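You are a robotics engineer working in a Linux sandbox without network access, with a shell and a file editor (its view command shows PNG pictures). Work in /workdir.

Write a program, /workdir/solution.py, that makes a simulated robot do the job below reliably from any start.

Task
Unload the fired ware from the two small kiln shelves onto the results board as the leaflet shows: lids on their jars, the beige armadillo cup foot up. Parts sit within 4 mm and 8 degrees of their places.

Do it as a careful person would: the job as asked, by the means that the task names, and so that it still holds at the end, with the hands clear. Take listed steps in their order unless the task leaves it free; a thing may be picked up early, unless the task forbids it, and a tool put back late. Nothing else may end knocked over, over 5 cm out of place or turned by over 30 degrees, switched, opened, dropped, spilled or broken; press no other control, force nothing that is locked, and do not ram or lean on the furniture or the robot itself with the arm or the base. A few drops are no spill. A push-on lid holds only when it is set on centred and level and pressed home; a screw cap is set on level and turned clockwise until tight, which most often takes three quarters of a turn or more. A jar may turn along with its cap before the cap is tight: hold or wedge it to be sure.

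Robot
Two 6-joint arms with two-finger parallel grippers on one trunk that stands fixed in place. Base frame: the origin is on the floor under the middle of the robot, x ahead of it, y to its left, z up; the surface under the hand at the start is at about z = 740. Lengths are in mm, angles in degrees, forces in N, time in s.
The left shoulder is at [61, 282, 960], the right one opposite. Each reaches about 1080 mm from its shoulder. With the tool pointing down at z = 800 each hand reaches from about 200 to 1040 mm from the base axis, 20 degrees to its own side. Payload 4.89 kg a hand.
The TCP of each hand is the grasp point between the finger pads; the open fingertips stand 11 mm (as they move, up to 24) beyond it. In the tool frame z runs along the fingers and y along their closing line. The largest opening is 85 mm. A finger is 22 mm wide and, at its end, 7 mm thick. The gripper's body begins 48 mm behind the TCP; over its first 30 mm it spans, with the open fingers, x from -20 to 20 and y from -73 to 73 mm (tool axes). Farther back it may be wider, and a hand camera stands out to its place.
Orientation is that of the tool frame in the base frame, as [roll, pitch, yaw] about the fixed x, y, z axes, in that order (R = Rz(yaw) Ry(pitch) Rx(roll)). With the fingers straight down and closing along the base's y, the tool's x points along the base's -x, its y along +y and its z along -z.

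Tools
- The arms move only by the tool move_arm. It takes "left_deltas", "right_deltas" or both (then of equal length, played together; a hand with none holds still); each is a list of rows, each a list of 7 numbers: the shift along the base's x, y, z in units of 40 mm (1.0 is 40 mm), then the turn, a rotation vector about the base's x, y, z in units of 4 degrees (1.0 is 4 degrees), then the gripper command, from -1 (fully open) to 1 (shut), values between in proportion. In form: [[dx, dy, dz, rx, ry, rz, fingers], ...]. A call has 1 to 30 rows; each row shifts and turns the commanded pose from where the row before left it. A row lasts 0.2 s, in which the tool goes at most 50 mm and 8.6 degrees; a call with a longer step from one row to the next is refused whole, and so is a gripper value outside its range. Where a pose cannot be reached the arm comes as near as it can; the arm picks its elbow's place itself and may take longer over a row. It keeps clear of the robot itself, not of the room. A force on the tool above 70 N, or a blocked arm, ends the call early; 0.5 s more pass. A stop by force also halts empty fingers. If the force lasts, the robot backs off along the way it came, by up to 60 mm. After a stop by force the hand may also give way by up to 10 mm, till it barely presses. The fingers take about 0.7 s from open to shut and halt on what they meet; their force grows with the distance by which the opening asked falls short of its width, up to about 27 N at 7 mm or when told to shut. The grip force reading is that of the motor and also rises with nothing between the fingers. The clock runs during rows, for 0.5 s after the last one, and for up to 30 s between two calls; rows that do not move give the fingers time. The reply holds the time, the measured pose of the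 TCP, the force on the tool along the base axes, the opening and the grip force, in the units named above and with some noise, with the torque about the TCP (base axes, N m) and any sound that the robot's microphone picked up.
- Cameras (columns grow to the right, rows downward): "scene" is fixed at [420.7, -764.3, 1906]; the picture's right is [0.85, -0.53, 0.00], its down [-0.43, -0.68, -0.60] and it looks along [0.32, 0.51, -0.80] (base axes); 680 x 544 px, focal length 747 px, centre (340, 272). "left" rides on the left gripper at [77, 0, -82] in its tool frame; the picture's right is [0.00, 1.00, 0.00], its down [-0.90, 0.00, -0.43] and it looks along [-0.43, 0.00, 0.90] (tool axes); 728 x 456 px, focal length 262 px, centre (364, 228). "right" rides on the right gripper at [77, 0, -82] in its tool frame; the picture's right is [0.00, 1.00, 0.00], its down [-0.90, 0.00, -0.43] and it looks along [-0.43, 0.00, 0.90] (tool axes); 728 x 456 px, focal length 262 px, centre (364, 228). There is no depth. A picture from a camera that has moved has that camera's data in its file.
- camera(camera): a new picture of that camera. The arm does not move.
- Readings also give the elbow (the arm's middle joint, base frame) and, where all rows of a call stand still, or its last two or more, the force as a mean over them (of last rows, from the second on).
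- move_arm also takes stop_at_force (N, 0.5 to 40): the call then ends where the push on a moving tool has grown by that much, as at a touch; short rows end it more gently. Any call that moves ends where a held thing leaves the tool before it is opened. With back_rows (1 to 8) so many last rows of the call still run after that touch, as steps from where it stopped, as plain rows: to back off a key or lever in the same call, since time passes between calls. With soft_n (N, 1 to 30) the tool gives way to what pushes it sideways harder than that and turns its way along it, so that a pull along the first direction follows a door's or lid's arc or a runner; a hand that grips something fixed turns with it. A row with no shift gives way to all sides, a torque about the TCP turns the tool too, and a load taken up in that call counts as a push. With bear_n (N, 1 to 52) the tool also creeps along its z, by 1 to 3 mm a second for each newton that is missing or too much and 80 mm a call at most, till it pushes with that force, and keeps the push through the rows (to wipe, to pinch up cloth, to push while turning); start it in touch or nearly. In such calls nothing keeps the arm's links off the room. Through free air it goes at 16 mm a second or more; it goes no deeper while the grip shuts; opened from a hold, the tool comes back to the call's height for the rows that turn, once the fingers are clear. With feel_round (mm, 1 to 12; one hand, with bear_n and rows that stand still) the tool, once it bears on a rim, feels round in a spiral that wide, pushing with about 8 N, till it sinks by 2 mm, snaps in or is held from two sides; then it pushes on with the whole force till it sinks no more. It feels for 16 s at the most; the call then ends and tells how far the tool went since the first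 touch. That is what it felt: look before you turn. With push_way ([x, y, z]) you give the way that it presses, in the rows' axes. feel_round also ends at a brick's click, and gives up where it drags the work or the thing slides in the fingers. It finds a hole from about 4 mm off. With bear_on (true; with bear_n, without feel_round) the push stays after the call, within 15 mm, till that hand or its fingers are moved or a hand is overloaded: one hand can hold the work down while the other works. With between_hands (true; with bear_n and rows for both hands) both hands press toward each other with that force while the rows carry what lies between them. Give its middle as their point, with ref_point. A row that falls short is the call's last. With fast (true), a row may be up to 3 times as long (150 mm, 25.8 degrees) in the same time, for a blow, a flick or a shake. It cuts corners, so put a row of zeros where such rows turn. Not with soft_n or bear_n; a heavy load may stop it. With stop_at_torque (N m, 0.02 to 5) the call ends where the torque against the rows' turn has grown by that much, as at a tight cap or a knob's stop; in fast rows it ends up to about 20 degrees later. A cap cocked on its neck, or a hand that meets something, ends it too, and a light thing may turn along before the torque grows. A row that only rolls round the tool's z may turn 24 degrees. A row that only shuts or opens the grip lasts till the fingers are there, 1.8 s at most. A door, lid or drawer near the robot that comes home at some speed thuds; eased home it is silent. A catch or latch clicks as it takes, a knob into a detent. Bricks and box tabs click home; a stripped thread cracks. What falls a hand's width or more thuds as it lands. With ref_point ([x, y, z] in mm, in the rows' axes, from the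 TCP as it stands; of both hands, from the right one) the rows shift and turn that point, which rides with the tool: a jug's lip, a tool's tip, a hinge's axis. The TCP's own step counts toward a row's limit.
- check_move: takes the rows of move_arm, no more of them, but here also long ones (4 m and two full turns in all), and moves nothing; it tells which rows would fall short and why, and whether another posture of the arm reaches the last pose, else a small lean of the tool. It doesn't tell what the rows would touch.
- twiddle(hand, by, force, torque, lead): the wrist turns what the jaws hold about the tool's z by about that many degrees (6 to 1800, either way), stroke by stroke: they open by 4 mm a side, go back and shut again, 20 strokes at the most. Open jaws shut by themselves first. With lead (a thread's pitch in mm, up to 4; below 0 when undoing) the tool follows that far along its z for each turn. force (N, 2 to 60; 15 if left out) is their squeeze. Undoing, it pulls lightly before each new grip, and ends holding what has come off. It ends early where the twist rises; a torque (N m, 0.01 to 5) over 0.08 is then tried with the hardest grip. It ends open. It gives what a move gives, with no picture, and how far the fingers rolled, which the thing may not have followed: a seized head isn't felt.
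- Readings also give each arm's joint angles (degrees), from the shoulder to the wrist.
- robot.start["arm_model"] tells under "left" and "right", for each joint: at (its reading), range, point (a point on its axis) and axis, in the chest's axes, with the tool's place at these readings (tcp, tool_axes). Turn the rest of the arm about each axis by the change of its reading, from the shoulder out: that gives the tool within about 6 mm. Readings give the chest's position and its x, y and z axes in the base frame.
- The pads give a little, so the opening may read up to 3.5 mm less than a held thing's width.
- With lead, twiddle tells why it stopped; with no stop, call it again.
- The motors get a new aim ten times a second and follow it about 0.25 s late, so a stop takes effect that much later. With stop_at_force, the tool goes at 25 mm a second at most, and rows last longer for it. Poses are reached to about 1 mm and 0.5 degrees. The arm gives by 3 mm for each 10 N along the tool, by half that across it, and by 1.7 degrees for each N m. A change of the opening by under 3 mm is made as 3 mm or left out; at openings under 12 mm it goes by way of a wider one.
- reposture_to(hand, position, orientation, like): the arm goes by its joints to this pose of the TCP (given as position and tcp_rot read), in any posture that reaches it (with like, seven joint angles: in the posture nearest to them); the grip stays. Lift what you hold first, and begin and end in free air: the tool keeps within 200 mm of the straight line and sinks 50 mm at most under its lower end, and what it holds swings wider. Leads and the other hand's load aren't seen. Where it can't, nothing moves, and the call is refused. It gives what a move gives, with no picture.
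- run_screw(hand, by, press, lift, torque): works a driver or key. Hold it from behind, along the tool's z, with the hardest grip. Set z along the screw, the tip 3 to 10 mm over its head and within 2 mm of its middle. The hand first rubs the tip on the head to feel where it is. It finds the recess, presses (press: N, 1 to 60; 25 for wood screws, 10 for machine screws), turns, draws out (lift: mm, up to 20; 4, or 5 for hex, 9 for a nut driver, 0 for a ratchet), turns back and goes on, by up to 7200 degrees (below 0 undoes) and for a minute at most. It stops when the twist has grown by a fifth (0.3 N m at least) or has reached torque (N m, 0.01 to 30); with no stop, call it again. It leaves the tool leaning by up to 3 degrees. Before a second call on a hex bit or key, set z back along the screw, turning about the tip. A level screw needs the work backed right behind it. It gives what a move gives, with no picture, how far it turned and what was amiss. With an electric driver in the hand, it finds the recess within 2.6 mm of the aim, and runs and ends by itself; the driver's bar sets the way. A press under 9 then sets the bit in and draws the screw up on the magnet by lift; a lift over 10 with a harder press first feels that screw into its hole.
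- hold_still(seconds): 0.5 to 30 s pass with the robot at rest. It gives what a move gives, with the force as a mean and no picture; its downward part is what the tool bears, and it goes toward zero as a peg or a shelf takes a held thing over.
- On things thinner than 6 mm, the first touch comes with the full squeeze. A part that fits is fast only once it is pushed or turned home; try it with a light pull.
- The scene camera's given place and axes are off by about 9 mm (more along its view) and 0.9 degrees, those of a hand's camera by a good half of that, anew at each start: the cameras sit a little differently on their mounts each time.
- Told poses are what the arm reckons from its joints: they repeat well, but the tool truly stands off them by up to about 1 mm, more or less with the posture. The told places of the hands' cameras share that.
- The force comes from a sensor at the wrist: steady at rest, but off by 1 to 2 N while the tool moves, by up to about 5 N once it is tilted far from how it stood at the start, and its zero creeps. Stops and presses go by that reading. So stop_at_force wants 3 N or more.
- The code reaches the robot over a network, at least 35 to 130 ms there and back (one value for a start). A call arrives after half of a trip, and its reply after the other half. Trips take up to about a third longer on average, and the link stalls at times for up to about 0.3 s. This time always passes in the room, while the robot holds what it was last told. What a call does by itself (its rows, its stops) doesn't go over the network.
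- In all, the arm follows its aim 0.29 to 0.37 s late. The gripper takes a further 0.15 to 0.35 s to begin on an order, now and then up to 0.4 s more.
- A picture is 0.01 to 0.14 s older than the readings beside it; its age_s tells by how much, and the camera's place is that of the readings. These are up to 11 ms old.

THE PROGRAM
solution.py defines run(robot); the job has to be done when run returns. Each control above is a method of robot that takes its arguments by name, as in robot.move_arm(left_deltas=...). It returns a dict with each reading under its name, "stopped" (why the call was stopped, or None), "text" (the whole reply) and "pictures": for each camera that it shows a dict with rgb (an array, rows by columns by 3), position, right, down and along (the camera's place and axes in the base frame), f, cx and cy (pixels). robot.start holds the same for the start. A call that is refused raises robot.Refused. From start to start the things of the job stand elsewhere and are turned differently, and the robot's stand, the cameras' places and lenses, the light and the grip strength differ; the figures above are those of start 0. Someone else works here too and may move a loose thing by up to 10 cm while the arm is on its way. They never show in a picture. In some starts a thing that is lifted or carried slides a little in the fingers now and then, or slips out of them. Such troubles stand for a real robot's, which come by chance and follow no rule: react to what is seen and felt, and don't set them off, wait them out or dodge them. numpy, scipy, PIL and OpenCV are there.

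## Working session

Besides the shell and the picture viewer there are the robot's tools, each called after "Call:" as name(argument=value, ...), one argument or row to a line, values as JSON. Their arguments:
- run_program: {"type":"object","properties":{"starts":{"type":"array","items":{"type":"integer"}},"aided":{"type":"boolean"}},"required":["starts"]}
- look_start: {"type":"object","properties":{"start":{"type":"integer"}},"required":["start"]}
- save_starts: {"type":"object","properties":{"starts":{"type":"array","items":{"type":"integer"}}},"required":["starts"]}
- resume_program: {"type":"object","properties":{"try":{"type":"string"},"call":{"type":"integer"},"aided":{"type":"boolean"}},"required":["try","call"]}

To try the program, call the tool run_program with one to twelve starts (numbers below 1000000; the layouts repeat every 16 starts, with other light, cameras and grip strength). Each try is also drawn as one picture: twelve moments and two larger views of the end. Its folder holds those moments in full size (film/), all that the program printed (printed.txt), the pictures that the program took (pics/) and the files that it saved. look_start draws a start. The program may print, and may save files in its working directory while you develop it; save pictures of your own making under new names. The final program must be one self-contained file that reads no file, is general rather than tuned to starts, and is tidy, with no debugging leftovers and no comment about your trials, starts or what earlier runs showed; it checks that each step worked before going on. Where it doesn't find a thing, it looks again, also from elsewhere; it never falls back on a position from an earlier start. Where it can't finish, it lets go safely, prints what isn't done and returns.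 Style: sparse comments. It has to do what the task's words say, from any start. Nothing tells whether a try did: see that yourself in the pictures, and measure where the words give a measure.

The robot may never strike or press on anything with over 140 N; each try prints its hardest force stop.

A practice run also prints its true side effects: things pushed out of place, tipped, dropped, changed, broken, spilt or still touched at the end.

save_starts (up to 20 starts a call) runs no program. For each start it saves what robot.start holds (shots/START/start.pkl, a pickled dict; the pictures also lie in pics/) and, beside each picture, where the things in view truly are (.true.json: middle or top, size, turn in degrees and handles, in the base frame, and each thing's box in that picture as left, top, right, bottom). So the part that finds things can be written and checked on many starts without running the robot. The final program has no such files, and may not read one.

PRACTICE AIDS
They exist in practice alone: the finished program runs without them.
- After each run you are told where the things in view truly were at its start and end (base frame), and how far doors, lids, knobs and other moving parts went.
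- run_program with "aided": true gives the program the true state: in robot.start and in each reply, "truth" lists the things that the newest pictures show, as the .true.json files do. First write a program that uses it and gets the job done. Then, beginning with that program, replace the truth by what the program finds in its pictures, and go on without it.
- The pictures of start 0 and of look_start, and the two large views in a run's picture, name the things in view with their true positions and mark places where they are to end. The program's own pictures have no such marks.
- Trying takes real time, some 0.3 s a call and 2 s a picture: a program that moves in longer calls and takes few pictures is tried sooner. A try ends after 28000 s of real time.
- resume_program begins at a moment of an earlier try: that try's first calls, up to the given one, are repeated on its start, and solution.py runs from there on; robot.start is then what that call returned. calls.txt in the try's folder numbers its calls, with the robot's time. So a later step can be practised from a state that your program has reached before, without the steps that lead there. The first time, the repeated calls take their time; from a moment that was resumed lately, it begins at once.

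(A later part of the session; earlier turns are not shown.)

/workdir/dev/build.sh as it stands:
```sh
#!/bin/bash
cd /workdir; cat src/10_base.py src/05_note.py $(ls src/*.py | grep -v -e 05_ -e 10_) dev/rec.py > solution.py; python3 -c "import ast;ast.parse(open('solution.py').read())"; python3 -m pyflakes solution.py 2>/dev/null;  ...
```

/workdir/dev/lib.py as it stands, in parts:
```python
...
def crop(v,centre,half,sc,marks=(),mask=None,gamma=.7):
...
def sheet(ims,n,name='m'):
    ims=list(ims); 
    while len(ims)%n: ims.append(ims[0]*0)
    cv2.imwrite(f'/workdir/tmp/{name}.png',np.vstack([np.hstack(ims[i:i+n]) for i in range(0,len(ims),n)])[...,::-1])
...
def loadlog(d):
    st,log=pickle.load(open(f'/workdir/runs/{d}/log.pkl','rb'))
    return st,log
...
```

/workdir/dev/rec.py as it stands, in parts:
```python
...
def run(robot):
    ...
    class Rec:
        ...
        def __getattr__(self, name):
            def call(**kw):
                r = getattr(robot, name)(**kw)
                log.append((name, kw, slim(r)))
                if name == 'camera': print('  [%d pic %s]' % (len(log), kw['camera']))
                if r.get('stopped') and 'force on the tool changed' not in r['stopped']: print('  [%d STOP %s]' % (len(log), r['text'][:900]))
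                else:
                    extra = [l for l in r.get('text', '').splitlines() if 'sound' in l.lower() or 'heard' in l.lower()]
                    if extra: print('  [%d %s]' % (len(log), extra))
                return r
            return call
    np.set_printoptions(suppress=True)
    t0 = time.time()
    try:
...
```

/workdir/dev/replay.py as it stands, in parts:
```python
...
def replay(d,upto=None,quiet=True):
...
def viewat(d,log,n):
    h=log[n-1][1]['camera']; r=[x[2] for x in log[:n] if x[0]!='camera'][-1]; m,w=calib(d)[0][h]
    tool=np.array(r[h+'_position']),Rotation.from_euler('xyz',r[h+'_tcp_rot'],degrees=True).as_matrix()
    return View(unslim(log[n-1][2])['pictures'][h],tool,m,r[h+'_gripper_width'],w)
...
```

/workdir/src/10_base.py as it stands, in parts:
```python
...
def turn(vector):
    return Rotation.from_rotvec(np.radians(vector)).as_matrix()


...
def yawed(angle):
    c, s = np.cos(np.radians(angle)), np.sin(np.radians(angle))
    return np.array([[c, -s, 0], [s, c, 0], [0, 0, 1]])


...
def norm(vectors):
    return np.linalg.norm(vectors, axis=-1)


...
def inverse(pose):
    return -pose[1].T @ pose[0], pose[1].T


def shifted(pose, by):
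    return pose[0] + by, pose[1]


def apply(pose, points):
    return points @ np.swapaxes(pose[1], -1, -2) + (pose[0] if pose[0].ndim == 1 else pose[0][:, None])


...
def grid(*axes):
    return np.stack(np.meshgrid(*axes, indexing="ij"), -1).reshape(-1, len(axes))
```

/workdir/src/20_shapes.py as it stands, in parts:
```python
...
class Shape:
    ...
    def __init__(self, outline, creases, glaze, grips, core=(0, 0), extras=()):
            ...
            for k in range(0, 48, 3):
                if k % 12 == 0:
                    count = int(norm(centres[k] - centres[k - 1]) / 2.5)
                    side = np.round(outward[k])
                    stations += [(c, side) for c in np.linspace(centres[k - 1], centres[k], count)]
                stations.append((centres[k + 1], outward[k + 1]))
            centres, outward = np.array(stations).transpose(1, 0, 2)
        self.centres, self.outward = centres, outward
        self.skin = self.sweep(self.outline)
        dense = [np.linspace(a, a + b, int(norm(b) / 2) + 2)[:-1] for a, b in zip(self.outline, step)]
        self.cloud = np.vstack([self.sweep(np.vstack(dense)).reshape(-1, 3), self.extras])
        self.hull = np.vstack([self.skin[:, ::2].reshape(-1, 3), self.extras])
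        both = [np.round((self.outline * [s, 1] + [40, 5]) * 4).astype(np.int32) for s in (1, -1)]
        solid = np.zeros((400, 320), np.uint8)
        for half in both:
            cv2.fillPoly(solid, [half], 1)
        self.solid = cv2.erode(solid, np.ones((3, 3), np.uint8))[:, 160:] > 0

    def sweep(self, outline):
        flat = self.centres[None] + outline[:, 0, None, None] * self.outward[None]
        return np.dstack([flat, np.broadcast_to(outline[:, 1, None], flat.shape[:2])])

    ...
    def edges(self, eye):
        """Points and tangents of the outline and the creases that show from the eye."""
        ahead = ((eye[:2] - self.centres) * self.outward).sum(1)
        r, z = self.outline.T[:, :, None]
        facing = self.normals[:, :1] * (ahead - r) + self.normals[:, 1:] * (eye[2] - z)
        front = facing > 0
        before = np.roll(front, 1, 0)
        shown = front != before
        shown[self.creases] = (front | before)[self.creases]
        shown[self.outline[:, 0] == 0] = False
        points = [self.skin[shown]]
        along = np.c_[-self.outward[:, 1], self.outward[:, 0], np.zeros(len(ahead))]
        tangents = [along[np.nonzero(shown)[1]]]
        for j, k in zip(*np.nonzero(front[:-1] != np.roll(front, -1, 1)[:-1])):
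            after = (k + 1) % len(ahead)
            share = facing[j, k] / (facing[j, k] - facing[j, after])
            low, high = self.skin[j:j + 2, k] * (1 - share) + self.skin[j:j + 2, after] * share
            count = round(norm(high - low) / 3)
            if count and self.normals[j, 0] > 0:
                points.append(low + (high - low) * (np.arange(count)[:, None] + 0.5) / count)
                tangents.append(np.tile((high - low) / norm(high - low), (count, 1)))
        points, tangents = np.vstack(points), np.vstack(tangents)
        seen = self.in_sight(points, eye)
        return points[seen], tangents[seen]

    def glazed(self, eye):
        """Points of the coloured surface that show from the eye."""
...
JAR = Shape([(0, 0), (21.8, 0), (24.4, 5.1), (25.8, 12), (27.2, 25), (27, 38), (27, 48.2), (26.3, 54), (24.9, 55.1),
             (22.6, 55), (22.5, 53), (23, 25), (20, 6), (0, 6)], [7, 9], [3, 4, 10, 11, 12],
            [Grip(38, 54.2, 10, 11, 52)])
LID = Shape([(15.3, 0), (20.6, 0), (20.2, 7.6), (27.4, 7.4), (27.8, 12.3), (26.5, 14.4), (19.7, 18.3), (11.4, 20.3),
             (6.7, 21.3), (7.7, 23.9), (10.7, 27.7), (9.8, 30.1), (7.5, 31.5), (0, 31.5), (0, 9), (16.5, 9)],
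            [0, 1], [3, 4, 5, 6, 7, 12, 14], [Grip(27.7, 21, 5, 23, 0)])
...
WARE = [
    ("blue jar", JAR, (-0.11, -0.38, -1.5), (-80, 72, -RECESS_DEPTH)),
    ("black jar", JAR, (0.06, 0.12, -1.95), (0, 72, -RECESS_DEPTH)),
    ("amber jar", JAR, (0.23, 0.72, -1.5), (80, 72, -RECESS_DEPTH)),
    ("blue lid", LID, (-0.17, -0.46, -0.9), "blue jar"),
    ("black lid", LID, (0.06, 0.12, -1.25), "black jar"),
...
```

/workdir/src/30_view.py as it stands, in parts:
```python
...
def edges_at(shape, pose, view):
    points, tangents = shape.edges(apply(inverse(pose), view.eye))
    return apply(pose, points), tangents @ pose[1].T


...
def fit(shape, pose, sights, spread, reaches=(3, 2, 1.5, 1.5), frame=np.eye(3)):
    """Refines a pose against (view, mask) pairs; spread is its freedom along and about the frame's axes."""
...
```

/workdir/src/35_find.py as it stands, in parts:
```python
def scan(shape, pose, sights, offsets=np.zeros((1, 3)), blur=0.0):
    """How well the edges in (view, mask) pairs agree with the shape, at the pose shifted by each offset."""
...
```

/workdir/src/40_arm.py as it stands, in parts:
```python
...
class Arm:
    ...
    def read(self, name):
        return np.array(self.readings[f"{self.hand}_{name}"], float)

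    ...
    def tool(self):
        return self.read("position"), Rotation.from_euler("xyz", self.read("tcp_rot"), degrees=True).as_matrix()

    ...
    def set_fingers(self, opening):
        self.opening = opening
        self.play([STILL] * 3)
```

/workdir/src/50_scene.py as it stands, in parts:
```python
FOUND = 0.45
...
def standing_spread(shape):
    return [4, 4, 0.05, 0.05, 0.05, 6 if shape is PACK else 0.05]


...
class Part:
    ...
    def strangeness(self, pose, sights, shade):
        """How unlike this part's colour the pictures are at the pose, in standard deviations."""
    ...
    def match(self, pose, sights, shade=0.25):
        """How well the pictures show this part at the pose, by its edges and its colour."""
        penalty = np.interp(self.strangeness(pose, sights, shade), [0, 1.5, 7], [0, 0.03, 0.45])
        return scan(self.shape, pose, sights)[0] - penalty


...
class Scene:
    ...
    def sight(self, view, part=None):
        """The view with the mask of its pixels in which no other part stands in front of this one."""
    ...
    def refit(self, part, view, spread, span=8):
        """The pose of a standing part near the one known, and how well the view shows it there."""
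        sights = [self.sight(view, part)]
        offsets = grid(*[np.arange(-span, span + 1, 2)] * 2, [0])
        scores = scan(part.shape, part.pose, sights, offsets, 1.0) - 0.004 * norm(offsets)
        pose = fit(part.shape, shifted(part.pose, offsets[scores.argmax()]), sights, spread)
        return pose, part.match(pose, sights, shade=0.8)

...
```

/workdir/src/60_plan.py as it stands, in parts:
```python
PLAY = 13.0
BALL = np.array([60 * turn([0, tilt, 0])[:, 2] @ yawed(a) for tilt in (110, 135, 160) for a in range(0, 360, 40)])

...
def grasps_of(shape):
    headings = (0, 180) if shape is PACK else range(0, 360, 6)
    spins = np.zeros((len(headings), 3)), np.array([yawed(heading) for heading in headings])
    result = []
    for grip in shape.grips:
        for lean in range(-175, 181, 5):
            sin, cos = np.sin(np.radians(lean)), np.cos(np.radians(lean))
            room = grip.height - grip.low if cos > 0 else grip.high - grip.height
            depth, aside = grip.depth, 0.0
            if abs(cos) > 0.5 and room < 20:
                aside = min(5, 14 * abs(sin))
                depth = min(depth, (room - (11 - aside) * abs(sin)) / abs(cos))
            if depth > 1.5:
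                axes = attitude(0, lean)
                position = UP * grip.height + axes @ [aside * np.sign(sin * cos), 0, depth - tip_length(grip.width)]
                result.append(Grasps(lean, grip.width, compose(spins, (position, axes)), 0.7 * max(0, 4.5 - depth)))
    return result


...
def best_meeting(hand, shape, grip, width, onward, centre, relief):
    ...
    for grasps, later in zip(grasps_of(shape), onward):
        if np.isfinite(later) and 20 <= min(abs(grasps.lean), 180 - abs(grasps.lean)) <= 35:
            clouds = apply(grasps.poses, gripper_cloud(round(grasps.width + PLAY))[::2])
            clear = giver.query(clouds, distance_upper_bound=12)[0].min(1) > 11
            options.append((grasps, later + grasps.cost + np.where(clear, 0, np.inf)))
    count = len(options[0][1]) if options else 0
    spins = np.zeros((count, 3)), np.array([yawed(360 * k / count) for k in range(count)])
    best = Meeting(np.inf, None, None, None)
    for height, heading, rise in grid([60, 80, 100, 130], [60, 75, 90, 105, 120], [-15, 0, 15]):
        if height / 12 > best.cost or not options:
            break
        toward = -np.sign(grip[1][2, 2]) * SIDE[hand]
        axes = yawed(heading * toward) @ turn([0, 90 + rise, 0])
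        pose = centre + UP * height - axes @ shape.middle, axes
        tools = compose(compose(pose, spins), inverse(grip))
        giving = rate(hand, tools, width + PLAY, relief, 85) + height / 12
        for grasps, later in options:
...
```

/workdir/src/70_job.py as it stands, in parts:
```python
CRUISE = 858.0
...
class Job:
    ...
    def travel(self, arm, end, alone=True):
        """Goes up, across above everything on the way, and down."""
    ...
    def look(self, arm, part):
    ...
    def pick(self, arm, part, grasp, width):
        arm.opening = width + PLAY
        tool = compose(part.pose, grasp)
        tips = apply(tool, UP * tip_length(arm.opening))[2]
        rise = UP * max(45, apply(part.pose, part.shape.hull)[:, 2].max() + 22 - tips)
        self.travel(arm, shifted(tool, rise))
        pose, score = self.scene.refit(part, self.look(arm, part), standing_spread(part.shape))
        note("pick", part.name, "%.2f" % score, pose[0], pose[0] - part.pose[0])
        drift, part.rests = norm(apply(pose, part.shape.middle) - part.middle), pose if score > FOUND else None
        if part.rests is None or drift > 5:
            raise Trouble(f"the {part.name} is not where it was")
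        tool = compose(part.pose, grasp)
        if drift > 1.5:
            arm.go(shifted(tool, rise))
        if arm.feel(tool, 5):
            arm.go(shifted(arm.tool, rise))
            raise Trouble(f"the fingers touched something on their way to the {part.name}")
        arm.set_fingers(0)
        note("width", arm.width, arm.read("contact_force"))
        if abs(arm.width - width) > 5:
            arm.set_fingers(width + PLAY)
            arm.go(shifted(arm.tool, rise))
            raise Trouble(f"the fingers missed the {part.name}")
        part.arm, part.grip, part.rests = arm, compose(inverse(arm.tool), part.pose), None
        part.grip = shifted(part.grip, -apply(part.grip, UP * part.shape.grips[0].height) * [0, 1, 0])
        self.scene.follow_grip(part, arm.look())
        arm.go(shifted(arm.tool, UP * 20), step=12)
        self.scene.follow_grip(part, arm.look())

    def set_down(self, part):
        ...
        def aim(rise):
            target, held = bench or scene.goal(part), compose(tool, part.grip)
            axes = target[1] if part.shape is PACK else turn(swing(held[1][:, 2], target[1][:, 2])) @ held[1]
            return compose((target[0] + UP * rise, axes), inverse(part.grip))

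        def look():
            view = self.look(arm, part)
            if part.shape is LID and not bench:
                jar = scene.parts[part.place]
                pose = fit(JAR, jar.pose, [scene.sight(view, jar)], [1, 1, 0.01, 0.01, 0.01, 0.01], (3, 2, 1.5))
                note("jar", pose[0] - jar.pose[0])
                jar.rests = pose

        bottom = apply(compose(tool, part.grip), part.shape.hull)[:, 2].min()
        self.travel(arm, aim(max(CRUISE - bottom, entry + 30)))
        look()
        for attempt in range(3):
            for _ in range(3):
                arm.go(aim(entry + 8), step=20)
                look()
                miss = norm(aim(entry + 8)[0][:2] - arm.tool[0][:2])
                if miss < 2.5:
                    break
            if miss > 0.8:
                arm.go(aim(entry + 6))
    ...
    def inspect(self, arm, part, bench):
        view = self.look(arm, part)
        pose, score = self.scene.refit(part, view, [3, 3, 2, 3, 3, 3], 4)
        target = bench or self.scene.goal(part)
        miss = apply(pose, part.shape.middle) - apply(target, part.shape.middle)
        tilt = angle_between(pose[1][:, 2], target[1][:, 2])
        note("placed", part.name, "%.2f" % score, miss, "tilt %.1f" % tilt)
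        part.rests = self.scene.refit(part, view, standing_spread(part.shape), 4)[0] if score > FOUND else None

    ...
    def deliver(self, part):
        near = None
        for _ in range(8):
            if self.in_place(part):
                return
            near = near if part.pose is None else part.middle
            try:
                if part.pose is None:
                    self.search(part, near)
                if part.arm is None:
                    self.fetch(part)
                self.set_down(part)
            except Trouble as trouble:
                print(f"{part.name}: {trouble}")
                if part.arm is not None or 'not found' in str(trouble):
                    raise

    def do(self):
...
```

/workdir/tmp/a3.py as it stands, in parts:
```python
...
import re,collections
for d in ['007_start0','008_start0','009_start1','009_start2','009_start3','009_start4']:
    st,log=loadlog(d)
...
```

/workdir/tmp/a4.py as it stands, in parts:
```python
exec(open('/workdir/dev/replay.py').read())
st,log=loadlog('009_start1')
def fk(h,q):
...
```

```bash
cd /workdir; grep -A30 "===== amber lid" runs/009_start4/printed.txt | cut -c1-200 | head -34; cat > tmp/a5.py <<'E'
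exec(open('/workdir/dev/replay.py').read())
import re
ims=[]
for d in ['008_start0','009_start1','009_start3','009_start4']:
    st,log=loadlog(d)
    txt=open(f'runs/{d}/printed.txt').read()
    seg=txt.split('===== amber lid')[1].split('placed amber lid')[0]
    ns=[int(x) for x in re.findall(r'\[(\d+) pic',seg)]
    for n in (ns[0],ns[-1]):
        v=viewat(d,log,n)
        c=min((t for t in log[n-1][2]['truth'] if 'lid' in t['name']),key=lambda t:norm(np.array(t['centre'])-v.tool[0]))['centre']
        pose=np.array([c[0],c[1],765 if c[2]<790 else 801.5]),np.eye(3)
        s=[(v,v.free)]
        pose=fit(LID,pose,s,standing_spread(LID))
        p=Part(*WARE[5])
        tints=v.tints(apply(pose,LID.glazed(apply(inverse(pose),v.eye))),v.free)
        print(d,n,'edge %.2f'%scan(LID,pose,s)[0],'str %.1f'%p.strangeness(pose,s,0.8),np.median(tints,0),pose[0]-c)
        ims.append(crop(v,apply(pose,LID.middle),55,3,[(edges_at(LID,pose,v)[0],(0,255,0))]))
sheet(ims,4)
E
python3 tmp/a5.py
```

```text
===== amber lid 262.5
way amber lid left 5.1 5.1
  [123 pic left]
pick amber lid 0.53 [794.7 453.3 765. ] [-0.  -0.3 -0. ]
width 20.3 [ 1.2 -1.8  0.6]
  [126 pic left]
grip 0.75 [-0.9  0.4  1.2] [ 0.8 -0.5  0.5]
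  [128 pic left]
grip 0.79 [-0.9  0.5  1.2] [ 0.6 -0.4  0.3]
landing amber lid goal 2.3
  [130 pic left]
grip 0.78 [-0.1  0.1  0.6] [ 0.9 -0.2  0.5]
board 0.75 shown 0.36 [-0.2 -0.7 -0. ]
jar [0. 0. 0.]
  [132 pic left]
grip 0.81 [-0.2  0.2  0.6] [ 0.6 -0.5  0.4]
board 0.81 shown 0.27 [-0.3  0.1 -0. ]
jar [0. 0. 0.]
down True gap 0.2 [ 1.9 -0.6  1.8] 20.3
  [136 pic left]
board 0.76 shown 0.37 [-0.1 -0.1 -0. ]
placed amber lid 0.44 [0.5 0.3 0.1] tilt 0.8
  [138 pic left]
  [140 pic left]
  [142 pic left]
  [144 pic left]
  [146 pic left]
  [148 pic left]
  [151 pic right]
  [153 pic right]
  [155 pic right]
008_start0 121 edge 0.74 str 0.8 [ 0.22  0.86 -0.83] [  0.03   0.47 -16.  ]
008_start0 134 edge 0.70 str 1.0 [ 0.22  0.88 -0.88] [  0.57  -0.04 -13.  ]
009_start1 119 edge 0.63 str 0.6 [ 0.21  0.82 -0.84] [  0.32  -0.66 -16.  ]
009_start1 132 edge 0.53 str 1.0 [ 0.23  0.89 -0.93] [ -0.26  -0.39 -15.5 ]
009_start3 122 edge 0.61 str 0.3 [ 0.21  0.75 -0.74] [ -0.22   0.04 -16.  ]
009_start3 135 edge 0.59 str 0.6 [ 0.21  0.82 -0.76] [  0.21   0.13 -15.5 ]
009_start4 123 edge 0.54 str 0.5 [ 0.22  0.78 -0.81] [  0.66  -0.71 -16.  ]
009_start4 136 edge 0.46 str 1.4 [ 0.23  0.94 -0.97] [ -0.69  -0.51 -15.5 ]
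```

View /workdir/tmp/m.png

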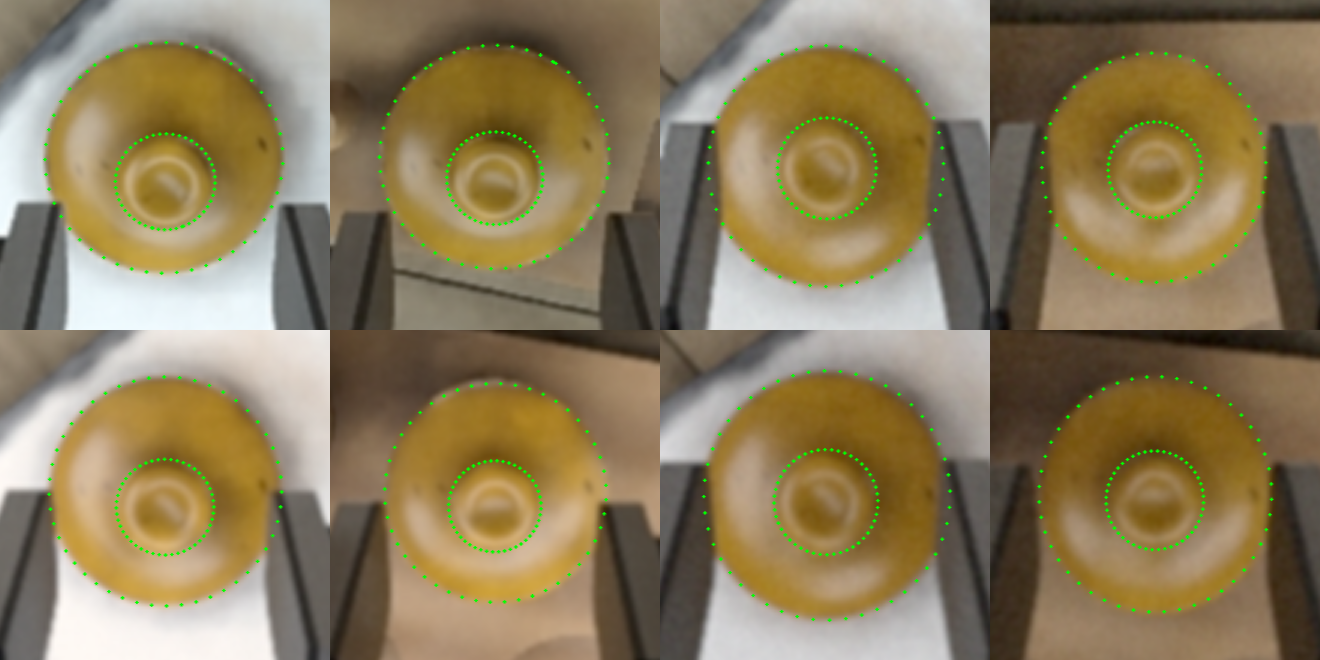

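```bash
cd /workdir; python3 - <<'E'
import re
def sub(f,a,b,c=1):
    s=open(f).read(); assert a in s,(f,a); open(f,'w').write(s.replace(a,b,c))
sub('src/20_shapes.py','''        shown[self.outline[:, 0] == 0] = False
''','''        shown &= self.spaced
''')
sub('src/20_shapes.py','''        self.skin = self.sweep(self.outline)
''','''        self.skin = self.sweep(self.outline)
        radii = self.outline[:, :1]
        self.spaced = (radii > 0) & (np.arange(len(centres)) % np.where(radii + norm(self.core) < 12, 2, 1) == 0)
''')
sub('src/60_plan.py','BALL = np.array([60 * turn([0, tilt, 0])[:, 2] @ yawed(a) for tilt in (110, 135, 160) for a in range(0, 360, 40)])',
 'BALL = np.array([90 * turn([0, tilt, 0])[:, 2] @ yawed(a) for tilt in (110, 135, 160) for a in range(0, 360, 30)])')
sub('src/60_plan.py','grid([60, 80, 100, 130],','grid([60, 80, 100, 130, 160],')
sub('src/70_job.py','''            view = self.look(arm, part)
            if part.shape is LID and not bench:
                jar = scene.parts[part.place]
                pose = fit(JAR, jar.pose, [scene.sight(view, jar)], [1, 1, 0.01, 0.01, 0.01, 0.01], (3, 2, 1.5))
                note("jar", pose[0] - jar.pose[0])
                jar.rests = pose
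''','''            self.look(arm, part)
''')
sub('src/70_job.py','''        self.travel(arm, aim(max(CRUISE - bottom, entry + 30)))
        look()
''','''        high = max(CRUISE - bottom, entry + 30)
        if part.shape is LID and not bench:
            jar = scene.parts[part.place]
            self.travel(arm, shifted(aim(high), -50 * tool[1][:, 0] * [1, 1, 0]))
            pose, score = scene.refit(jar, self.look(arm, part), standing_spread(JAR), 4)
            note("jar %.2f" % score, pose[0], pose[0] - jar.pose[0])
            jar.rests = pose
        self.travel(arm, aim(high))
        look()
''')
sub('src/70_job.py','''                if part.arm is not None or 'not found' in str(trouble):
                    raise
''','''                note("TROUBLE", str(trouble))
                arm = part.arm
                if arm is not None:
                    arm.look()
                    arm.set_fingers(0)
                    arm.look()
                    if arm.width > 8:
                        raise
                    part.arm = part.grip = None
                    arm.set_fingers(85)
                if 'not found' in str(trouble):
                    return
''')
sub('src/70_job.py','part.rests = self.scene.refit(part, view, standing_spread(part.shape), 4)[0] if score > FOUND else None','part.rests = self.scene.refit(part, view, standing_spread(part.shape), 4)[0] if score > 0.35 else None')
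open('src/05_note.py','w').write('''

NOTES = []


def note(*a):
    NOTES.append(" ".join(str(np.round(x, 1) if isinstance(x, np.ndarray) else x) for x in a))
''')
s=open('dev/rec.py').read()
a=s.index("                if name == 'camera'"); b=s.index("                return r\n            return call")
s=s[:a]+'''                if name == 'camera':
                    note('  [%d pic %s]' % (len(log), kw['camera']))
                else:
                    extra = [l for l in r.get('text', '').splitlines() if not __import__('re').match(
                        r'(left_|right_|t:|chest|(left|right) joints allow|hardest press)', l) and 'force on the tool changed' not in l]
                    if extra:
                        note('  [%d TEXT %s]' % (len(log), extra))
                        print('  [%d %s]' % (len(log), str(extra)[:260]))
'''+s[b:]
s+='''    open('notes.txt', 'w').write('\\n'.join(NOTES) + '\\n')
'''
open('dev/rec.py','w').write(s)
E
echo "
def note(*a): print(*[np.round(x,1) if isinstance(x,np.ndarray) else x for x in a])" >> dev/lib.py
dev/build.sh; python3 tmp/a5.py
```

```text
1301 solution.py
008_start0 121 edge 0.81 str 0.8 [ 0.22  0.85 -0.83] [ -0.02   0.51 -16.  ]
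008_start0 134 edge 0.73 str 1.0 [ 0.22  0.88 -0.88] [  0.58  -0.04 -13.  ]
009_start1 119 edge 0.72 str 0.6 [ 0.21  0.81 -0.84] [  0.3  -0.7 -16. ]
009_start1 132 edge 0.60 str 1.0 [ 0.23  0.89 -0.93] [ -0.23  -0.38 -15.5 ]
009_start3 122 edge 0.71 str 0.3 [ 0.21  0.75 -0.74] [ -0.22   0.06 -16.  ]
009_start3 135 edge 0.63 str 0.6 [ 0.21  0.81 -0.75] [  0.29   0.06 -15.5 ]
009_start4 123 edge 0.64 str 0.5 [ 0.22  0.78 -0.81] [  0.67  -0.75 -16.  ]
009_start4 136 edge 0.55 str 1.4 [ 0.23  0.95 -0.97] [ -0.67  -0.54 -15.5 ]
```

Call:
run_program(
  starts=[5,6,7,8,9,10],
  aided=true,
)

```text
start 5: the program ran to its end; ended at 299 s after 147 calls; force stops 0; side effects: res lid2 is still touched; picture: runs/010_start5/film.png
truly, at the start (base frame, mm): results board middle [851.0, -104.0, 763.0], turned -91.0 degrees; armadillo cup middle [744.0, -388.0, 787.0], turned -103.0 degrees; armadillo cup middle [814.0, 329.0, 787.0], turned -74.0 degrees; armadillo cup middle [765.0, 179.0, 787.0], turned -74.0 degrees; armadillo cup middle [832.0, -408.0, 787.0], turned -103.0 degrees; spice jar middle [947.0, 233.0, 792.0], turned -74.0 degrees; spice jar lid middle [804.0, -534.0, 781.0], turned 167.0 degrees; spice jar middle [930.0, -429.0, 792.0], turned -103.0 degrees; spice jar lid middle [856.0, 206.0, 781.0], turned -164.0 degrees; spice jar middle [901.0, -556.0, 792.0], turned -103.0 degrees; spice jar lid middle [728.0, 303.0, 781.0], turned -164.0 degrees; posy vase middle [910.0, 357.0, 806.0], turned -74.0 degrees; posy vase middle [867.0, -482.0, 806.0], turned -103.0 degrees; draw ring middle [716.0, -515.0, 772.0], turned -103.0 degrees; draw ring middle [789.0, 254.0, 772.0], turned -74.0 degrees; draw ring middle [774.0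, -461.0, 772.0], turned -103.0 degrees
truly, at the end (base frame, mm): results board middle [851.0, -104.0, 763.0], turned -91.0 degrees; armadillo cup middle [744.0, -388.0, 787.0], turned -103.0 degrees; armadillo cup middle [814.0, 329.0, 787.0], turned -74.0 degrees; armadillo cup middle [765.0, 179.0, 787.0], turned -74.0 degrees; armadillo cup middle [832.0, -408.0, 787.0], turned -103.0 degrees; spice jar middle [924.0, -24.0, 781.0], turned -108.0 degrees; spice jar lid middle [924.0, -24.0, 817.0], turned -156.0 degrees; spice jar middle [921.0, -106.0, 781.0], turned 31.0 degrees; spice jar lid middle [921.0, -106.0, 817.0], turned 158.0 degrees; spice jar middle [920.0, -183.0, 781.0], turned -96.0 degrees; spice jar lid middle [919.0, -182.0, 823.0], turned 145.0 degrees; posy vase middle [910.0, 357.0, 806.0], turned -74.0 degrees; posy vase middle [867.0, -482.0, 806.0], turned -103.0 degrees; draw ring middle [716.0, -515.0, 772.0], turned -103.0 degrees; draw ring middle [774.0, -461.0, 772.0], turned -103.0 degrees; draw ring middle [882.0, 281.0, 772.0], turned -74.0 degrees
amber lid: the amber lid does not go home
Stopped: the amber lid does not go home
Not done: ['amber lid', 'white vase', 'teal vase', 'green cup', 'rust cup', 'red cup', 'beige cup', 'cream ring', 'yellow ring', 'orange ring', 'dark ring', 'cone pack']
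calls 147 real 293

start 6: the program ran to its end; ended at 259 s after 130 calls; force stops 0; side effects: res lid0 is still touched; picture: runs/010_start6/film.png
truly, at the start (base frame, mm): results board middle [840.0, 73.0, 763.0], turned -90.0 degrees; armadillo cup middle [713.0, -250.0, 787.0], turned -87.0 degrees; armadillo cup middle [824.0, 497.0, 787.0], turned -84.0 degrees; armadillo cup middle [748.0, 358.0, 787.0], turned -84.0 degrees; armadillo cup middle [802.0, -245.0, 787.0], turned -87.0 degrees; spice jar middle [937.0, 378.0, 792.0], turned -84.0 degrees; spice jar lid middle [809.0, -375.0, 781.0], turned -177.0 degrees; spice jar middle [902.0, -240.0, 792.0], turned -87.0 degrees; spice jar lid middle [843.0, 368.0, 781.0], turned -174.0 degrees; spice jar middle [909.0, -370.0, 792.0], turned -87.0 degrees; spice jar lid middle [735.0, 488.0, 781.0], turned -174.0 degrees; posy vase middle [924.0, 507.0, 806.0], turned -84.0 degrees; posy vase middle [856.0, -308.0, 806.0], turned -87.0 degrees; draw ring middle [719.0, -380.0, 772.0], turned -87.0 degrees; draw ring middle [786.0, 427.0, 772.0], turned -84.0 degrees; draw ring middle [761.0, -313.0, 772.0], turned -87.0 degrees
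truly, at the end (base frame, mm): results board middle [840.0, 73.0, 763.0], turned -90.0 degrees; armadillo cup middle [713.0, -250.0, 787.0], turned -87.0 degrees; armadillo cup middle [824.0, 497.0, 787.0], turned -84.0 degrees; armadillo cup middle [748.0, 358.0, 787.0], turned -84.0 degrees; armadillo cup middle [802.0, -245.0, 787.0], turned -87.0 degrees; spice jar middle [912.0, 153.0, 781.0], turned -103.0 degrees; spice jar lid middle [910.0, 151.0, 824.0], turned 134.0 degrees; spice jar middle [913.0, 72.0, 781.0], turned 28.0 degrees; spice jar lid middle [843.0, 368.0, 781.0], turned -174.0 degrees; spice jar middle [913.0, -7.0, 781.0], turned -5.0 degrees; spice jar lid middle [735.0, 488.0, 781.0], turned -174.0 degrees; posy vase middle [856.0, -308.0, 806.0], turned -87.0 degrees; draw ring middle [719.0, -380.0, 772.0], turned -87.0 degrees; draw ring middle [786.0, 427.0, 772.0], turned -84.0 degrees; draw ring middle [761.0, -313.0, 772.0], turned -87.0 degrees; draw ring middle [883.0, 437.0, 772.0], turned -84.0 degrees
blue lid: the blue lid does not go home
Stopped: the blue lid does not go home
Not done: ['blue lid', 'black lid', 'amber lid', 'white vase', 'teal vase', 'green cup', 'rust cup', 'red cup', 'beige cup', 'cream ring', 'yellow ring', 'orange ring', 'dark ring', 'cone pack']
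calls 130 real 250

start 7: the program ran to its end; ended at 627 s after 334 calls; force stops 0; side effects: none; picture: runs/010_start7/film.png
truly, at the start (base frame, mm): results board middle [763.0, -23.0, 763.0], turned -93.0 degrees; armadillo cup middle [782.0, -362.0, 787.0], turned -90.0 degrees; armadillo cup middle [867.0, 393.0, 787.0], turned -98.0 degrees; armadillo cup middle [759.0, 278.0, 787.0], turned -98.0 degrees; armadillo cup middle [872.0, -361.0, 787.0], turned -90.0 degrees; spice jar middle [947.0, 250.0, 792.0], turned -98.0 degrees; spice jar lid middle [872.0, -491.0, 781.0], turned -180.0 degrees; spice jar middle [972.0, -361.0, 792.0], turned -90.0 degrees; spice jar lid middle [853.0, 264.0, 781.0], turned 172.0 degrees; spice jar middle [972.0, -491.0, 792.0], turned -90.0 degrees; spice jar lid middle [778.0, 406.0, 781.0], turned 172.0 degrees; posy vase middle [966.0, 379.0, 806.0], turned -98.0 degrees; posy vase middle [922.0, -426.0, 806.0], turned -90.0 degrees; draw ring middle [782.0, -492.0, 772.0], turned -90.0 degrees; draw ring middle [813.0, 335.0, 772.0], turned -98.0 degrees; draw ring middle [827.0, -427.0, 772.0], turned -90.0 degrees
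truly, at the end (base frame, mm): results board middle [763.0, -23.0, 763.0], turned -93.0 degrees; armadillo cup middle [764.0, 96.0, 776.0], turned 72.0 degrees; armadillo cup middle [760.0, 17.0, 776.0], turned -111.0 degrees; armadillo cup middle [755.0, -63.0, 776.0], turned -103.0 degrees; armadillo cup middle [750.0, -143.0, 776.0], turned 137.0 degrees; spice jar middle [839.0, 52.0, 781.0], turned -111.0 degrees; spice jar lid middle [839.0, 52.0, 817.0], turned -90.0 degrees; spice jar middle [835.0, -27.0, 781.0], turned -177.0 degrees; spice jar lid middle [835.0, -27.0, 817.0], turned 151.0 degrees; spice jar middle [830.0, -107.0, 781.0], turned -112.0 degrees; spice jar lid middle [831.0, -107.0, 817.0], turned 123.0 degrees; posy vase middle [844.0, 132.0, 795.0], turned -107.0 degrees; posy vase middle [829.0, -188.0, 795.0], turned -75.0 degrees; draw ring middle [693.0, 146.0, 769.0], turned -75.0 degrees; draw ring middle [690.0, 87.0, 769.0], turned -95.0 degrees; draw ring middle [688.0, 30.0, 769.0], turned -89.0 degrees
Not done: []
calls 334 real 684

start 8: the program ran to its end; ended at 258 s after 129 calls; force stops 0; side effects: res lid0 is still touched; picture: runs/010_start8/film.png
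truly, at the start (base frame, mm): results board middle [854.0, 41.0, 763.0], turned -85.0 degrees; armadillo cup middle [792.0, -250.0, 787.0], turned -102.0 degrees; armadillo cup middle [836.0, 476.0, 787.0], turned -113.0 degrees; armadillo cup middle [703.0, 391.0, 787.0], turned -113.0 degrees; armadillo cup middle [880.0, -268.0, 787.0], turned -102.0 degrees; spice jar middle [878.0, 318.0, 792.0], turned -113.0 degrees; spice jar lid middle [854.0, -395.0, 781.0], turned 168.0 degrees; spice jar middle [978.0, -288.0, 792.0], turned -102.0 degrees; spice jar lid middle [791.0, 354.0, 781.0], turned 157.0 degrees; spice jar middle [952.0, -416.0, 792.0], turned -102.0 degrees; spice jar lid middle [753.0, 511.0, 781.0], turned 157.0 degrees; posy vase middle [928.0, 438.0, 806.0], turned -113.0 degrees; posy vase middle [916.0, -342.0, 806.0], turned -102.0 degrees; draw ring middle [766.0, -377.0, 772.0], turned -102.0 degrees; draw ring middle [769.0, 433.0, 772.0], turned -113.0 degrees; draw ring middle [823.0, -322.0, 772.0], turned -102.0 degrees
truly, at the end (base frame, mm): results board middle [854.0, 41.0, 763.0], turned -85.0 degrees; armadillo cup middle [792.0, -250.0, 787.0], turned -102.0 degrees; armadillo cup middle [703.0, 391.0, 787.0], turned -113.0 degrees; armadillo cup middle [880.0, -268.0, 787.0], turned -102.0 degrees; spice jar middle [919.0, 126.0, 781.0], turned -137.0 degrees; spice jar lid middle [917.0, 129.0, 823.0], turned 122.0 degrees; spice jar middle [926.0, 46.0, 781.0], turned 16.0 degrees; spice jar lid middle [791.0, 354.0, 781.0], turned 157.0 degrees; spice jar middle [933.0, -33.0, 781.0], turned -3.0 degrees; posy vase middle [916.0, -342.0, 806.0], turned -102.0 degrees; draw ring middle [766.0, -377.0, 772.0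], turned -102.0 degrees; draw ring middle [769.0, 433.0, 772.0], turned -113.0 degrees; draw ring middle [823.0, -322.0, 772.0], turned -102.0 degrees; slumped cone pat middle [727.0, -304.0, 792.0], turned -102.0 degrees; results leaflet middle [1138.0, 95.0, 873.0], turned -85.0 degrees; small kiln shelf middle [797.0, 422.0, 752.0], turned 157.0 degrees
blue lid: the blue lid does not go home
Stopped: the blue lid does not go home
Not done: ['blue lid', 'black lid', 'amber lid', 'white vase', 'teal vase', 'green cup', 'rust cup', 'red cup', 'beige cup', 'cream ring', 'yellow ring', 'orange ring', 'dark ring', 'cone pack']
calls 129 real 261

start 9: the program ran to its end; ended at 642 s after 347 calls; force stops 0; side effects: none; picture: runs/010_start9/film.png
truly, at the start (base frame, mm): results board middle [854.0, 50.0, 763.0], turned -89.0 degrees; armadillo cup middle [743.0, -288.0, 787.0], turned -74.0 degrees; armadillo cup middle [827.0, 456.0, 787.0], turned -98.0 degrees; armadillo cup middle [719.0, 341.0, 787.0], turned -98.0 degrees; armadillo cup middle [830.0, -263.0, 787.0], turned -74.0 degrees; spice jar middle [907.0, 313.0, 792.0], turned -98.0 degrees; spice jar lid middle [866.0, -388.0, 781.0], turned -164.0 degrees; spice jar middle [926.0, -235.0, 792.0], turned -74.0 degrees; spice jar lid middle [813.0, 327.0, 781.0], turned 172.0 degrees; spice jar middle [962.0, -360.0, 792.0], turned -74.0 degrees; spice jar lid middle [738.0, 470.0, 781.0], turned 172.0 degrees; posy vase middle [926.0, 442.0, 806.0], turned -98.0 degrees; posy vase middle [896.0, -311.0, 806.0], turned -74.0 degrees; draw ring middle [780.0, -413.0, 772.0], turned -74.0 degrees; draw ring middle [773.0, 399.0, 772.0], turned -98.0 degrees; draw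 ring middle [805.0, -338.0, 772.0], turned -74.0 degrees
truly, at the end (base frame, mm): results board middle [854.0, 50.0, 763.0], turned -89.0 degrees; armadillo cup middle [846.0, 171.0, 776.0], turned 89.0 degrees; armadillo cup middle [847.0, 90.0, 776.0], turned -112.0 degrees; armadillo cup middle [849.0, 11.0, 776.0], turned -99.0 degrees; armadillo cup middle [850.0, -70.0, 776.0], turned 1.0 degrees; spice jar middle [926.0, 132.0, 781.0], turned -123.0 degrees; spice jar lid middle [925.0, 132.0, 817.0], turned -180.0 degrees; spice jar middle [926.0, 51.0, 781.0], turned 21.0 degrees; spice jar lid middle [925.0, 51.0, 817.0], turned 139.0 degrees; spice jar middle [927.0, -29.0, 781.0], turned 12.0 degrees; spice jar lid middle [926.0, -29.0, 817.0], turned 118.0 degrees; posy vase middle [926.0, 212.0, 795.0], turned -112.0 degrees; posy vase middle [930.0, -109.0, 795.0], turned -43.0 degrees; draw ring middle [774.0, 215.0, 769.0], turned -24.0 degrees; draw ring middle [774.0, 156.0, 769.0], turned -96.0 degrees; draw ring middle [775.0, 99.0, 769.0], turned -64.0 degrees
Not done: []
calls 347 real 702

start 10: the program ran to its end; ended at 254 s after 135 calls; force stops 0; side effects: res lid1 is still touched; picture: runs/010_start10/film.png
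truly, at the start (base frame, mm): results board middle [833.0, -77.0, 763.0], turned -94.0 degrees; armadillo cup middle [711.0, -390.0, 787.0], turned -85.0 degrees; armadillo cup middle [859.0, 348.0, 787.0], turned -82.0 degrees; armadillo cup middle [788.0, 207.0, 787.0], turned -82.0 degrees; armadillo cup middle [801.0, -382.0, 787.0], turned -85.0 degrees; spice jar middle [976.0, 233.0, 792.0], turned -82.0 degrees; spice jar lid middle [812.0, -512.0, 781.0], turned -175.0 degrees; spice jar middle [900.0, -374.0, 792.0], turned -85.0 degrees; spice jar lid middle [882.0, 220.0, 781.0], turned -172.0 degrees; spice jar middle [911.0, -503.0, 792.0], turned -85.0 degrees; spice jar lid middle [770.0, 336.0, 781.0], turned -172.0 degrees; posy vase middle [958.0, 362.0, 806.0], turned -82.0 degrees; posy vase middle [856.0, -443.0, 806.0], turned -85.0 degrees; draw ring middle [722.0, -520.0, 772.0], turned -85.0 degrees; draw ring middle [824.0, 277.0, 772.0], turned -82.0 degrees; draw ring middle [761.0, -451.0, 772.0], turned -85.0 degrees
truly, at the end (base frame, mm): results board middle [833.0, -77.0, 763.0], turned -94.0 degrees; armadillo cup middle [711.0, -390.0, 787.0], turned -85.0 degrees; armadillo cup middle [859.0, 348.0, 787.0], turned -82.0 degrees; armadillo cup middle [788.0, 207.0, 787.0], turned -82.0 degrees; armadillo cup middle [801.0, -382.0, 787.0], turned -85.0 degrees; spice jar middle [911.0, -2.0, 781.0], turned -117.0 degrees; spice jar lid middle [911.0, -2.0, 817.0], turned -88.0 degrees; spice jar middle [904.0, -81.0, 781.0], turned 41.0 degrees; spice jar lid middle [905.0, -83.0, 823.0], turned 149.0 degrees; spice jar middle [899.0, -161.0, 781.0], turned -79.0 degrees; spice jar lid middle [770.0, 336.0, 781.0],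 turned -172.0 degrees; posy vase middle [958.0, 362.0, 806.0], turned -82.0 degrees; posy vase middle [856.0, -443.0, 806.0], turned -85.0 degrees; draw ring middle [722.0, -520.0, 772.0], turned -85.0 degrees; draw ring middle [824.0, 277.0, 772.0], turned -82.0 degrees; draw ring middle [761.0, -451.0, 772.0], turned -85.0 degrees
blue jar: the blue jar is not where it was
black lid: the black lid does not go home
Stopped: the black lid does not go home
Not done: ['black lid', 'amber lid', 'white vase', 'teal vase', 'green cup', 'rust cup', 'red cup', 'beige cup', 'cream ring', 'yellow ring', 'orange ring', 'dark ring', 'cone pack']
calls 135 real 249
```

```bash
cd /workdir; cat > tmp/a6.py <<'E'
exec(open('/workdir/dev/replay.py').read())
import re
for s in (5,6,7,8,9,10):
    d=f'010_start{s}'
    st,log=loadlog(d)
    txt=open(f'runs/{d}/notes.txt').read()
    for seg in txt.split('===== ')[4:7]:
        L=seg.splitlines(); print(d,L[0])
        k=0
        for l in L:
            m=re.match(r'\s*\[(\d+) pic (\w+)',l)
            if m: n=int(m[1]); h=m[2]
            if l.startswith('jar '): print('    ',l)
            if l.startswith('grip'): g=l
            if l.startswith('down'):
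                k+=1
                if k>2: continue
                T=log[n-1][2]['truth']; r=[x[2] for x in log[:n] if x[0]!='camera'][-1]; tcp=np.array(r[h+'_position'])
                near=lambda nm:min((t for t in T if t['name']==nm),key=lambda t:norm(np.array(t['centre'])-tcp))
                j=n
                while not log[j][2].get('stopped'): j+=1
                q=log[j][2]
                print('    ',h,n,'jar',near('spice jar')['centre'],'lid',near('spice jar lid')['centre'],near('spice jar lid')['tilt'],r[h+'_tcp_rot'],'moved',np.array(q[h+'_position'])-tcp,l[10:],q[h+'_torque'],'|',g)
E
python3 tmp/a6.py | cut -c1-260; python3 dev/events.py 010_start{5,6,7,8,9,10} | grep -v "vase moved\|tilt 0 90\|tilt 0 75"
```

```text
010_start5 blue lid 196.8
     jar 0.66 [923.9 -24.1 754. ] [1.2 0.5 0. ]
     right 101 jar [924.0, -24.0, 781.0] lid [924.0, -24.0, 834.0] 0 [-179.9, -24.7, -10.6] moved [ -0.5  -0.4 -16.2] gap -0.1 [-0.2 -0.6  0.6] 20.9 [0.07, -0.11, 0.03] | grip 0.89 [0.1 0.2 0.2] [-0.2 -0.1 -0.1]
010_start5 black lid 225.9
     jar 0.82 [ 920.6 -106.6  754. ] [-1.2 -1.2  0. ]
     left 119 jar [921.0, -106.0, 781.0] lid [921.0, -106.0, 834.0] 0 [-179.9, -34.8, -8.6] moved [  0.2   0.  -16.5] gap -0.2 [1.2 0.8 1.2] 20.5 [-0.08, 0.14, -0.06] | grip 0.83 [-1.4 -0.2  1.6] [-0.1 -2.  -0.1]
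010_start5 amber lid 259.0
     jar 0.69 [ 919.5 -182.8  754. ] [-2.1  1.5  0. ]
     right 137 jar [921.0, -184.0, 781.0] lid [920.0, -183.0, 834.0] 0 [-179.8, -29.9, -33.2] moved [ -0.4   0.1 -10.4] gap 5.9 [ 0.8 -1.5 -0.3] 20.0 [0.12, 0.02, 0.03] | grip 0.81 [ 0.6  0.1 -0.4] [0.2 0.3 0.1]
     right 140 jar [921.0, -184.0, 781.0] lid [919.0, -182.0, 833.0] 6 [-180.0, -30.0, -32.6] moved [  1.   -0.8 -10.7] gap 5.8 [ 0.9 -1.2 -0.6] 19.6 [0.1, 0.0, 0.03] | grip 0.80 [-0.7 -0.6  0. ] [ 0.3 -5.5  0.2]
010_start6 blue lid 192.6
     right 101 jar [913.0, -7.0, 781.0] lid [759.0, 20.0, 786.0] 0 [-179.9, -14.9, -53.4] moved [ 0.4  0.1 -8.3] gap 0.1 [0.  0.  0.2] 20.5 [0.01, -0.04, 0.03] | grip 0.88 [-0.3  0.1  0.6] [ 0.1 -0.5  0. ]
     jar 0.69 [910.1 152.4 754. ] [-2.1 -0.7 -0. ]
     left 119 jar [912.0, 153.0, 781.0] lid [911.0, 152.0, 834.0] 0 [-180.0, -15.1, 28.6] moved [  0.   -0.2 -10.4] gap 6.2 [-0.2  2.5 -0.3] 20.1 [-0.31, -0.06, -0.07] | grip 0.92 [-0.2  0.3  0.2] [ 0.3 -0.3  0.1]
010_start7 blue lid 187.3
     jar 0.77 [839.1  52.8 754. ] [-0.4  0.3  0. ]
     right 99 jar [839.0, 52.0, 781.0] lid [839.0, 53.0, 834.0] 1 [179.9, -14.7, -2.8] moved [  0.7  -1.3 -16.8] gap -0.4 [ 0.  -0.5  0.9] 20.7 [0.03, 0.0, -0.01] | grip 0.94 [-0.9  0.1  0.1] [-0.4  0.5 -0.1]
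010_start7 black lid 216.0
     jar 0.78 [834.6 -26.7 754. ] [ 0.1 -0.4  0. ]
     left 118 jar [835.0, -27.0, 781.0] lid [836.0, -27.0, 833.0] 0 [-179.9, -15.0, 15.2] moved [ -0.7   0.5 -15.7] gap 0.1 [1.1 0.6 1.3] 20.4 [-0.03, 0.14, 0.01] | grip 0.92 [-0.5 -0.   0.8] [ 0.3 -0.8  0.1]
010_start7 amber lid 247.4
     jar 0.61 [ 831.5 -107.2  754. ] [ 0.1  0.1 -0. ]
     left 136 jar [830.0, -107.0, 781.0] lid [833.0, -107.0, 834.0] 0 [179.8, -19.7, -0.4] moved [ -0.1  -0.5 -11.5] gap 4.9 [-0.2  0.8  0.6] 20.4 [-0.12, 0.04, -0.04] | grip 0.87 [-0.4 -0.   0.6] [-0.2 -0.  -0.1]
010_start8 blue lid 191.2
     right 99 jar [933.0, -33.0, 781.0] lid [779.0, -18.0, 786.0] 0 [179.6, -15.3, -51.1] moved [ 0.2  0.2 -8.6] gap -0.1 [ 0.6 -0.1  0.5] 20.8 [0.0, 0.11, -0.01] | grip 0.87 [-0.1  0.1  0.4] [-0.2 -0.5 -0.1]
     jar 0.75 [917.8 127.  754. ] [-2.4  0.6 -0. ]
     left 117 jar [920.0, 126.0, 781.0] lid [919.0, 127.0, 833.0] 4 [179.7, -14.5, 22.1] moved [-1.5  0.8 -9.8] gap 6.1 [-0.3  0.  -0.7] 19.9 [0.01, -0.11, 0.03] | grip 0.89 [ 1.5 -0.5 -1.2] [ 1.1 -0.6  0.3]
010_start9 blue lid 189.6
     right 99 jar [927.0, -29.0, 781.0] lid [775.0, -2.0, 785.0] 1 [179.8, -15.6, -51.6] moved [ 0.6  0.  -7.6] gap -0.1 [-1.   0.7  1.1] 20.8 [-0.03, -0.12, 0.02] | grip 0.85 [-0.8 -0.1  0.6] [ 0.2 -0.6  0. ]
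     jar 0.68 [924.5 132.1 754. ] [-1.1  0.5  0. ]
     left 117 jar [926.0, 132.0, 781.0] lid [925.0, 132.0, 833.0] 1 [179.7, -15.1, 18.9] moved [  0.1  -0.1 -16.3] gap -0.1 [-0.1 -0.2  0. ] 20.4 [0.1, -0.1, 0.03] | grip 0.90 [-0.9  0.   1.1] [ 0.1 -0.7  0. ]
010_start9 black lid 247.5
     jar 0.65 [924.7  50.6 754. ] [-0.5  0.3  0. ]
     left 134 jar [926.0, 51.0, 781.0] lid [925.0, 51.0, 832.0] 1 [-179.9, -20.3, 8.7] moved [ -0.5   0.2 -15.1] gap 0.3 [ 0.  -0.9 -0.5] 20.4 [0.08, -0.14, 0.03] | grip 0.90 [-1.2  0.   1.4] [ 0.1 -0.8  0. ]
010_start9 amber lid 271.7
     jar 0.59 [926.  -28.9 754. ] [-1.8  0.4  0. ]
     left 151 jar [927.0, -29.0, 781.0] lid [927.0, -29.0, 833.0] 1 [179.9, -30.4, 1.0] moved [ -0.1  -0.4 -15.4] gap 0.2 [-0.1 -0.5 -1. ] 20.8 [0.02, -0.26, 0.06] | grip 0.79 [ 0.4 -0.2  0.2] [0.8 0.1 0.4]
010_start10 blue lid 194.7
     jar 0.63 [912.4  -1.9 754. ] [ 1.8 -0.1 -0. ]
     right 107 jar [911.0, -2.0, 781.0] lid [912.0, -2.0, 833.0] 0 [-179.8, -20.2, -4.2] moved [ -0.3  -0.2 -10.7] gap 4.8 [0.  0.4 2.9] 20.8 [-0.09, 0.09, -0.01] | grip 0.92 [-0.1  0.  -0.2] [ 0.  -0.1  0. ]
010_start10 black lid 220.7
     jar 0.74 [904.5 -81.9 754. ] [-1.1 -2.5  0. ]
     left 125 jar [904.0, -81.0, 781.0] lid [905.0, -83.0, 833.0] 0 [180.0, -30.1, -2.1] moved [ 0.   0.1 -9.2] gap 6.4 [1.6 0.  0.2] 20.4 [-0.04, 0.09, 0.06] | grip 0.80 [-0.7 -0.2  0.4] [ 0.6 -0.7  0.4]
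     left 128 jar [904.0, -81.0, 781.0] lid [905.0, -83.0, 833.0] 5 [179.8, -29.7, -1.8] moved [  0.7   0.5 -10.4] gap 6.2 [ 0.6 -0.6  1.3] 20.4 [0.03, 0.08, 0.08] | grip 0.86 [-1.1  0.6  2.5] [-1.6  2.7 -0.9]
== 010_start5
140 t 291.4 held right ('spice jar lid', 3) moved [-1.5 -0.8  0.3] tilt 0 6
143 t 294.9 held right ('spice jar lid', 3) moved [-1.4 -0.5  0.8] tilt 0 9
145 t 296.8 held right ('spice jar lid', 3) moved [-1.8 -0.5  0.1] tilt 0 10
147 t 298.4 held right ('spice jar lid', 3) moved [-1.8 -0.5  0.2] tilt 0 10
== 010_start6
122 t 251.4 held left ('spice jar lid', 1) moved [-1.9  0.  -0.3] tilt 0 6
126 t 255.6 held left ('spice jar lid', 1) moved [-2.2  0.4  0.3] tilt 0 7
128 t 257.4 held left ('spice jar lid', 1) moved [-1.6  0.7 -0.5] tilt 0 7
130 t 258.8 held left ('spice jar lid', 1) moved [-1.6  0.6 -0.5] tilt 0 7
== 010_start7
231 t 437.3 held right ('armadillo cup', 4) moved [-0.7 -0.2 -0. ] tilt 0 105
233 t 441.8 held right ('armadillo cup', 4) moved [-0.6 -0.2 -0.5] tilt 0 105
235 t 444.4 held right ('armadillo cup', 4) moved [-0.5 -0.2 -0.5] tilt 0 105
278 t 527.4 held left ('draw ring', 2) moved [-1.6  0.9  0.8] tilt 0 1
== 010_start8
117 t 246.0 held left ('spice jar lid', 1) moved [ 0.2 -0.2  0.4] tilt 1 4
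121 t 250.2 held left ('spice jar lid', 1) moved [-0.4 -0.6 -0.4] tilt 1 6
124 t 253.3 held left ('spice jar lid', 1) moved [-0.4 -1.1  0.5] tilt 1 6
127 t 256.4 held left ('spice jar lid', 1) moved [-0.8 -1.1  0.1] tilt 1 7
129 t 257.8 held left ('spice jar lid', 1) moved [ 0.  -1.4  0.4] tilt 1 7
== 010_start9
== 010_start10
40 t 101.1 spice jar moved [976.0, 233.0, 792.0] -> [946.0, 231.0, 792.0] -83.0 -82.0 0
128 t 248.0 held left ('spice jar lid', 2) moved [ 0.3 -0.1  1.4] tilt 0 5
131 t 251.0 held left ('spice jar lid', 2) moved [0.6 0.2 1.2] tilt 0 7
133 t 252.8 held left ('spice jar lid', 2) moved [0.4 0.  1.2] tilt 0 6
135 t 254.1 held left ('spice jar lid', 2) moved [0.4 0.  1.2] tilt 0 6
```

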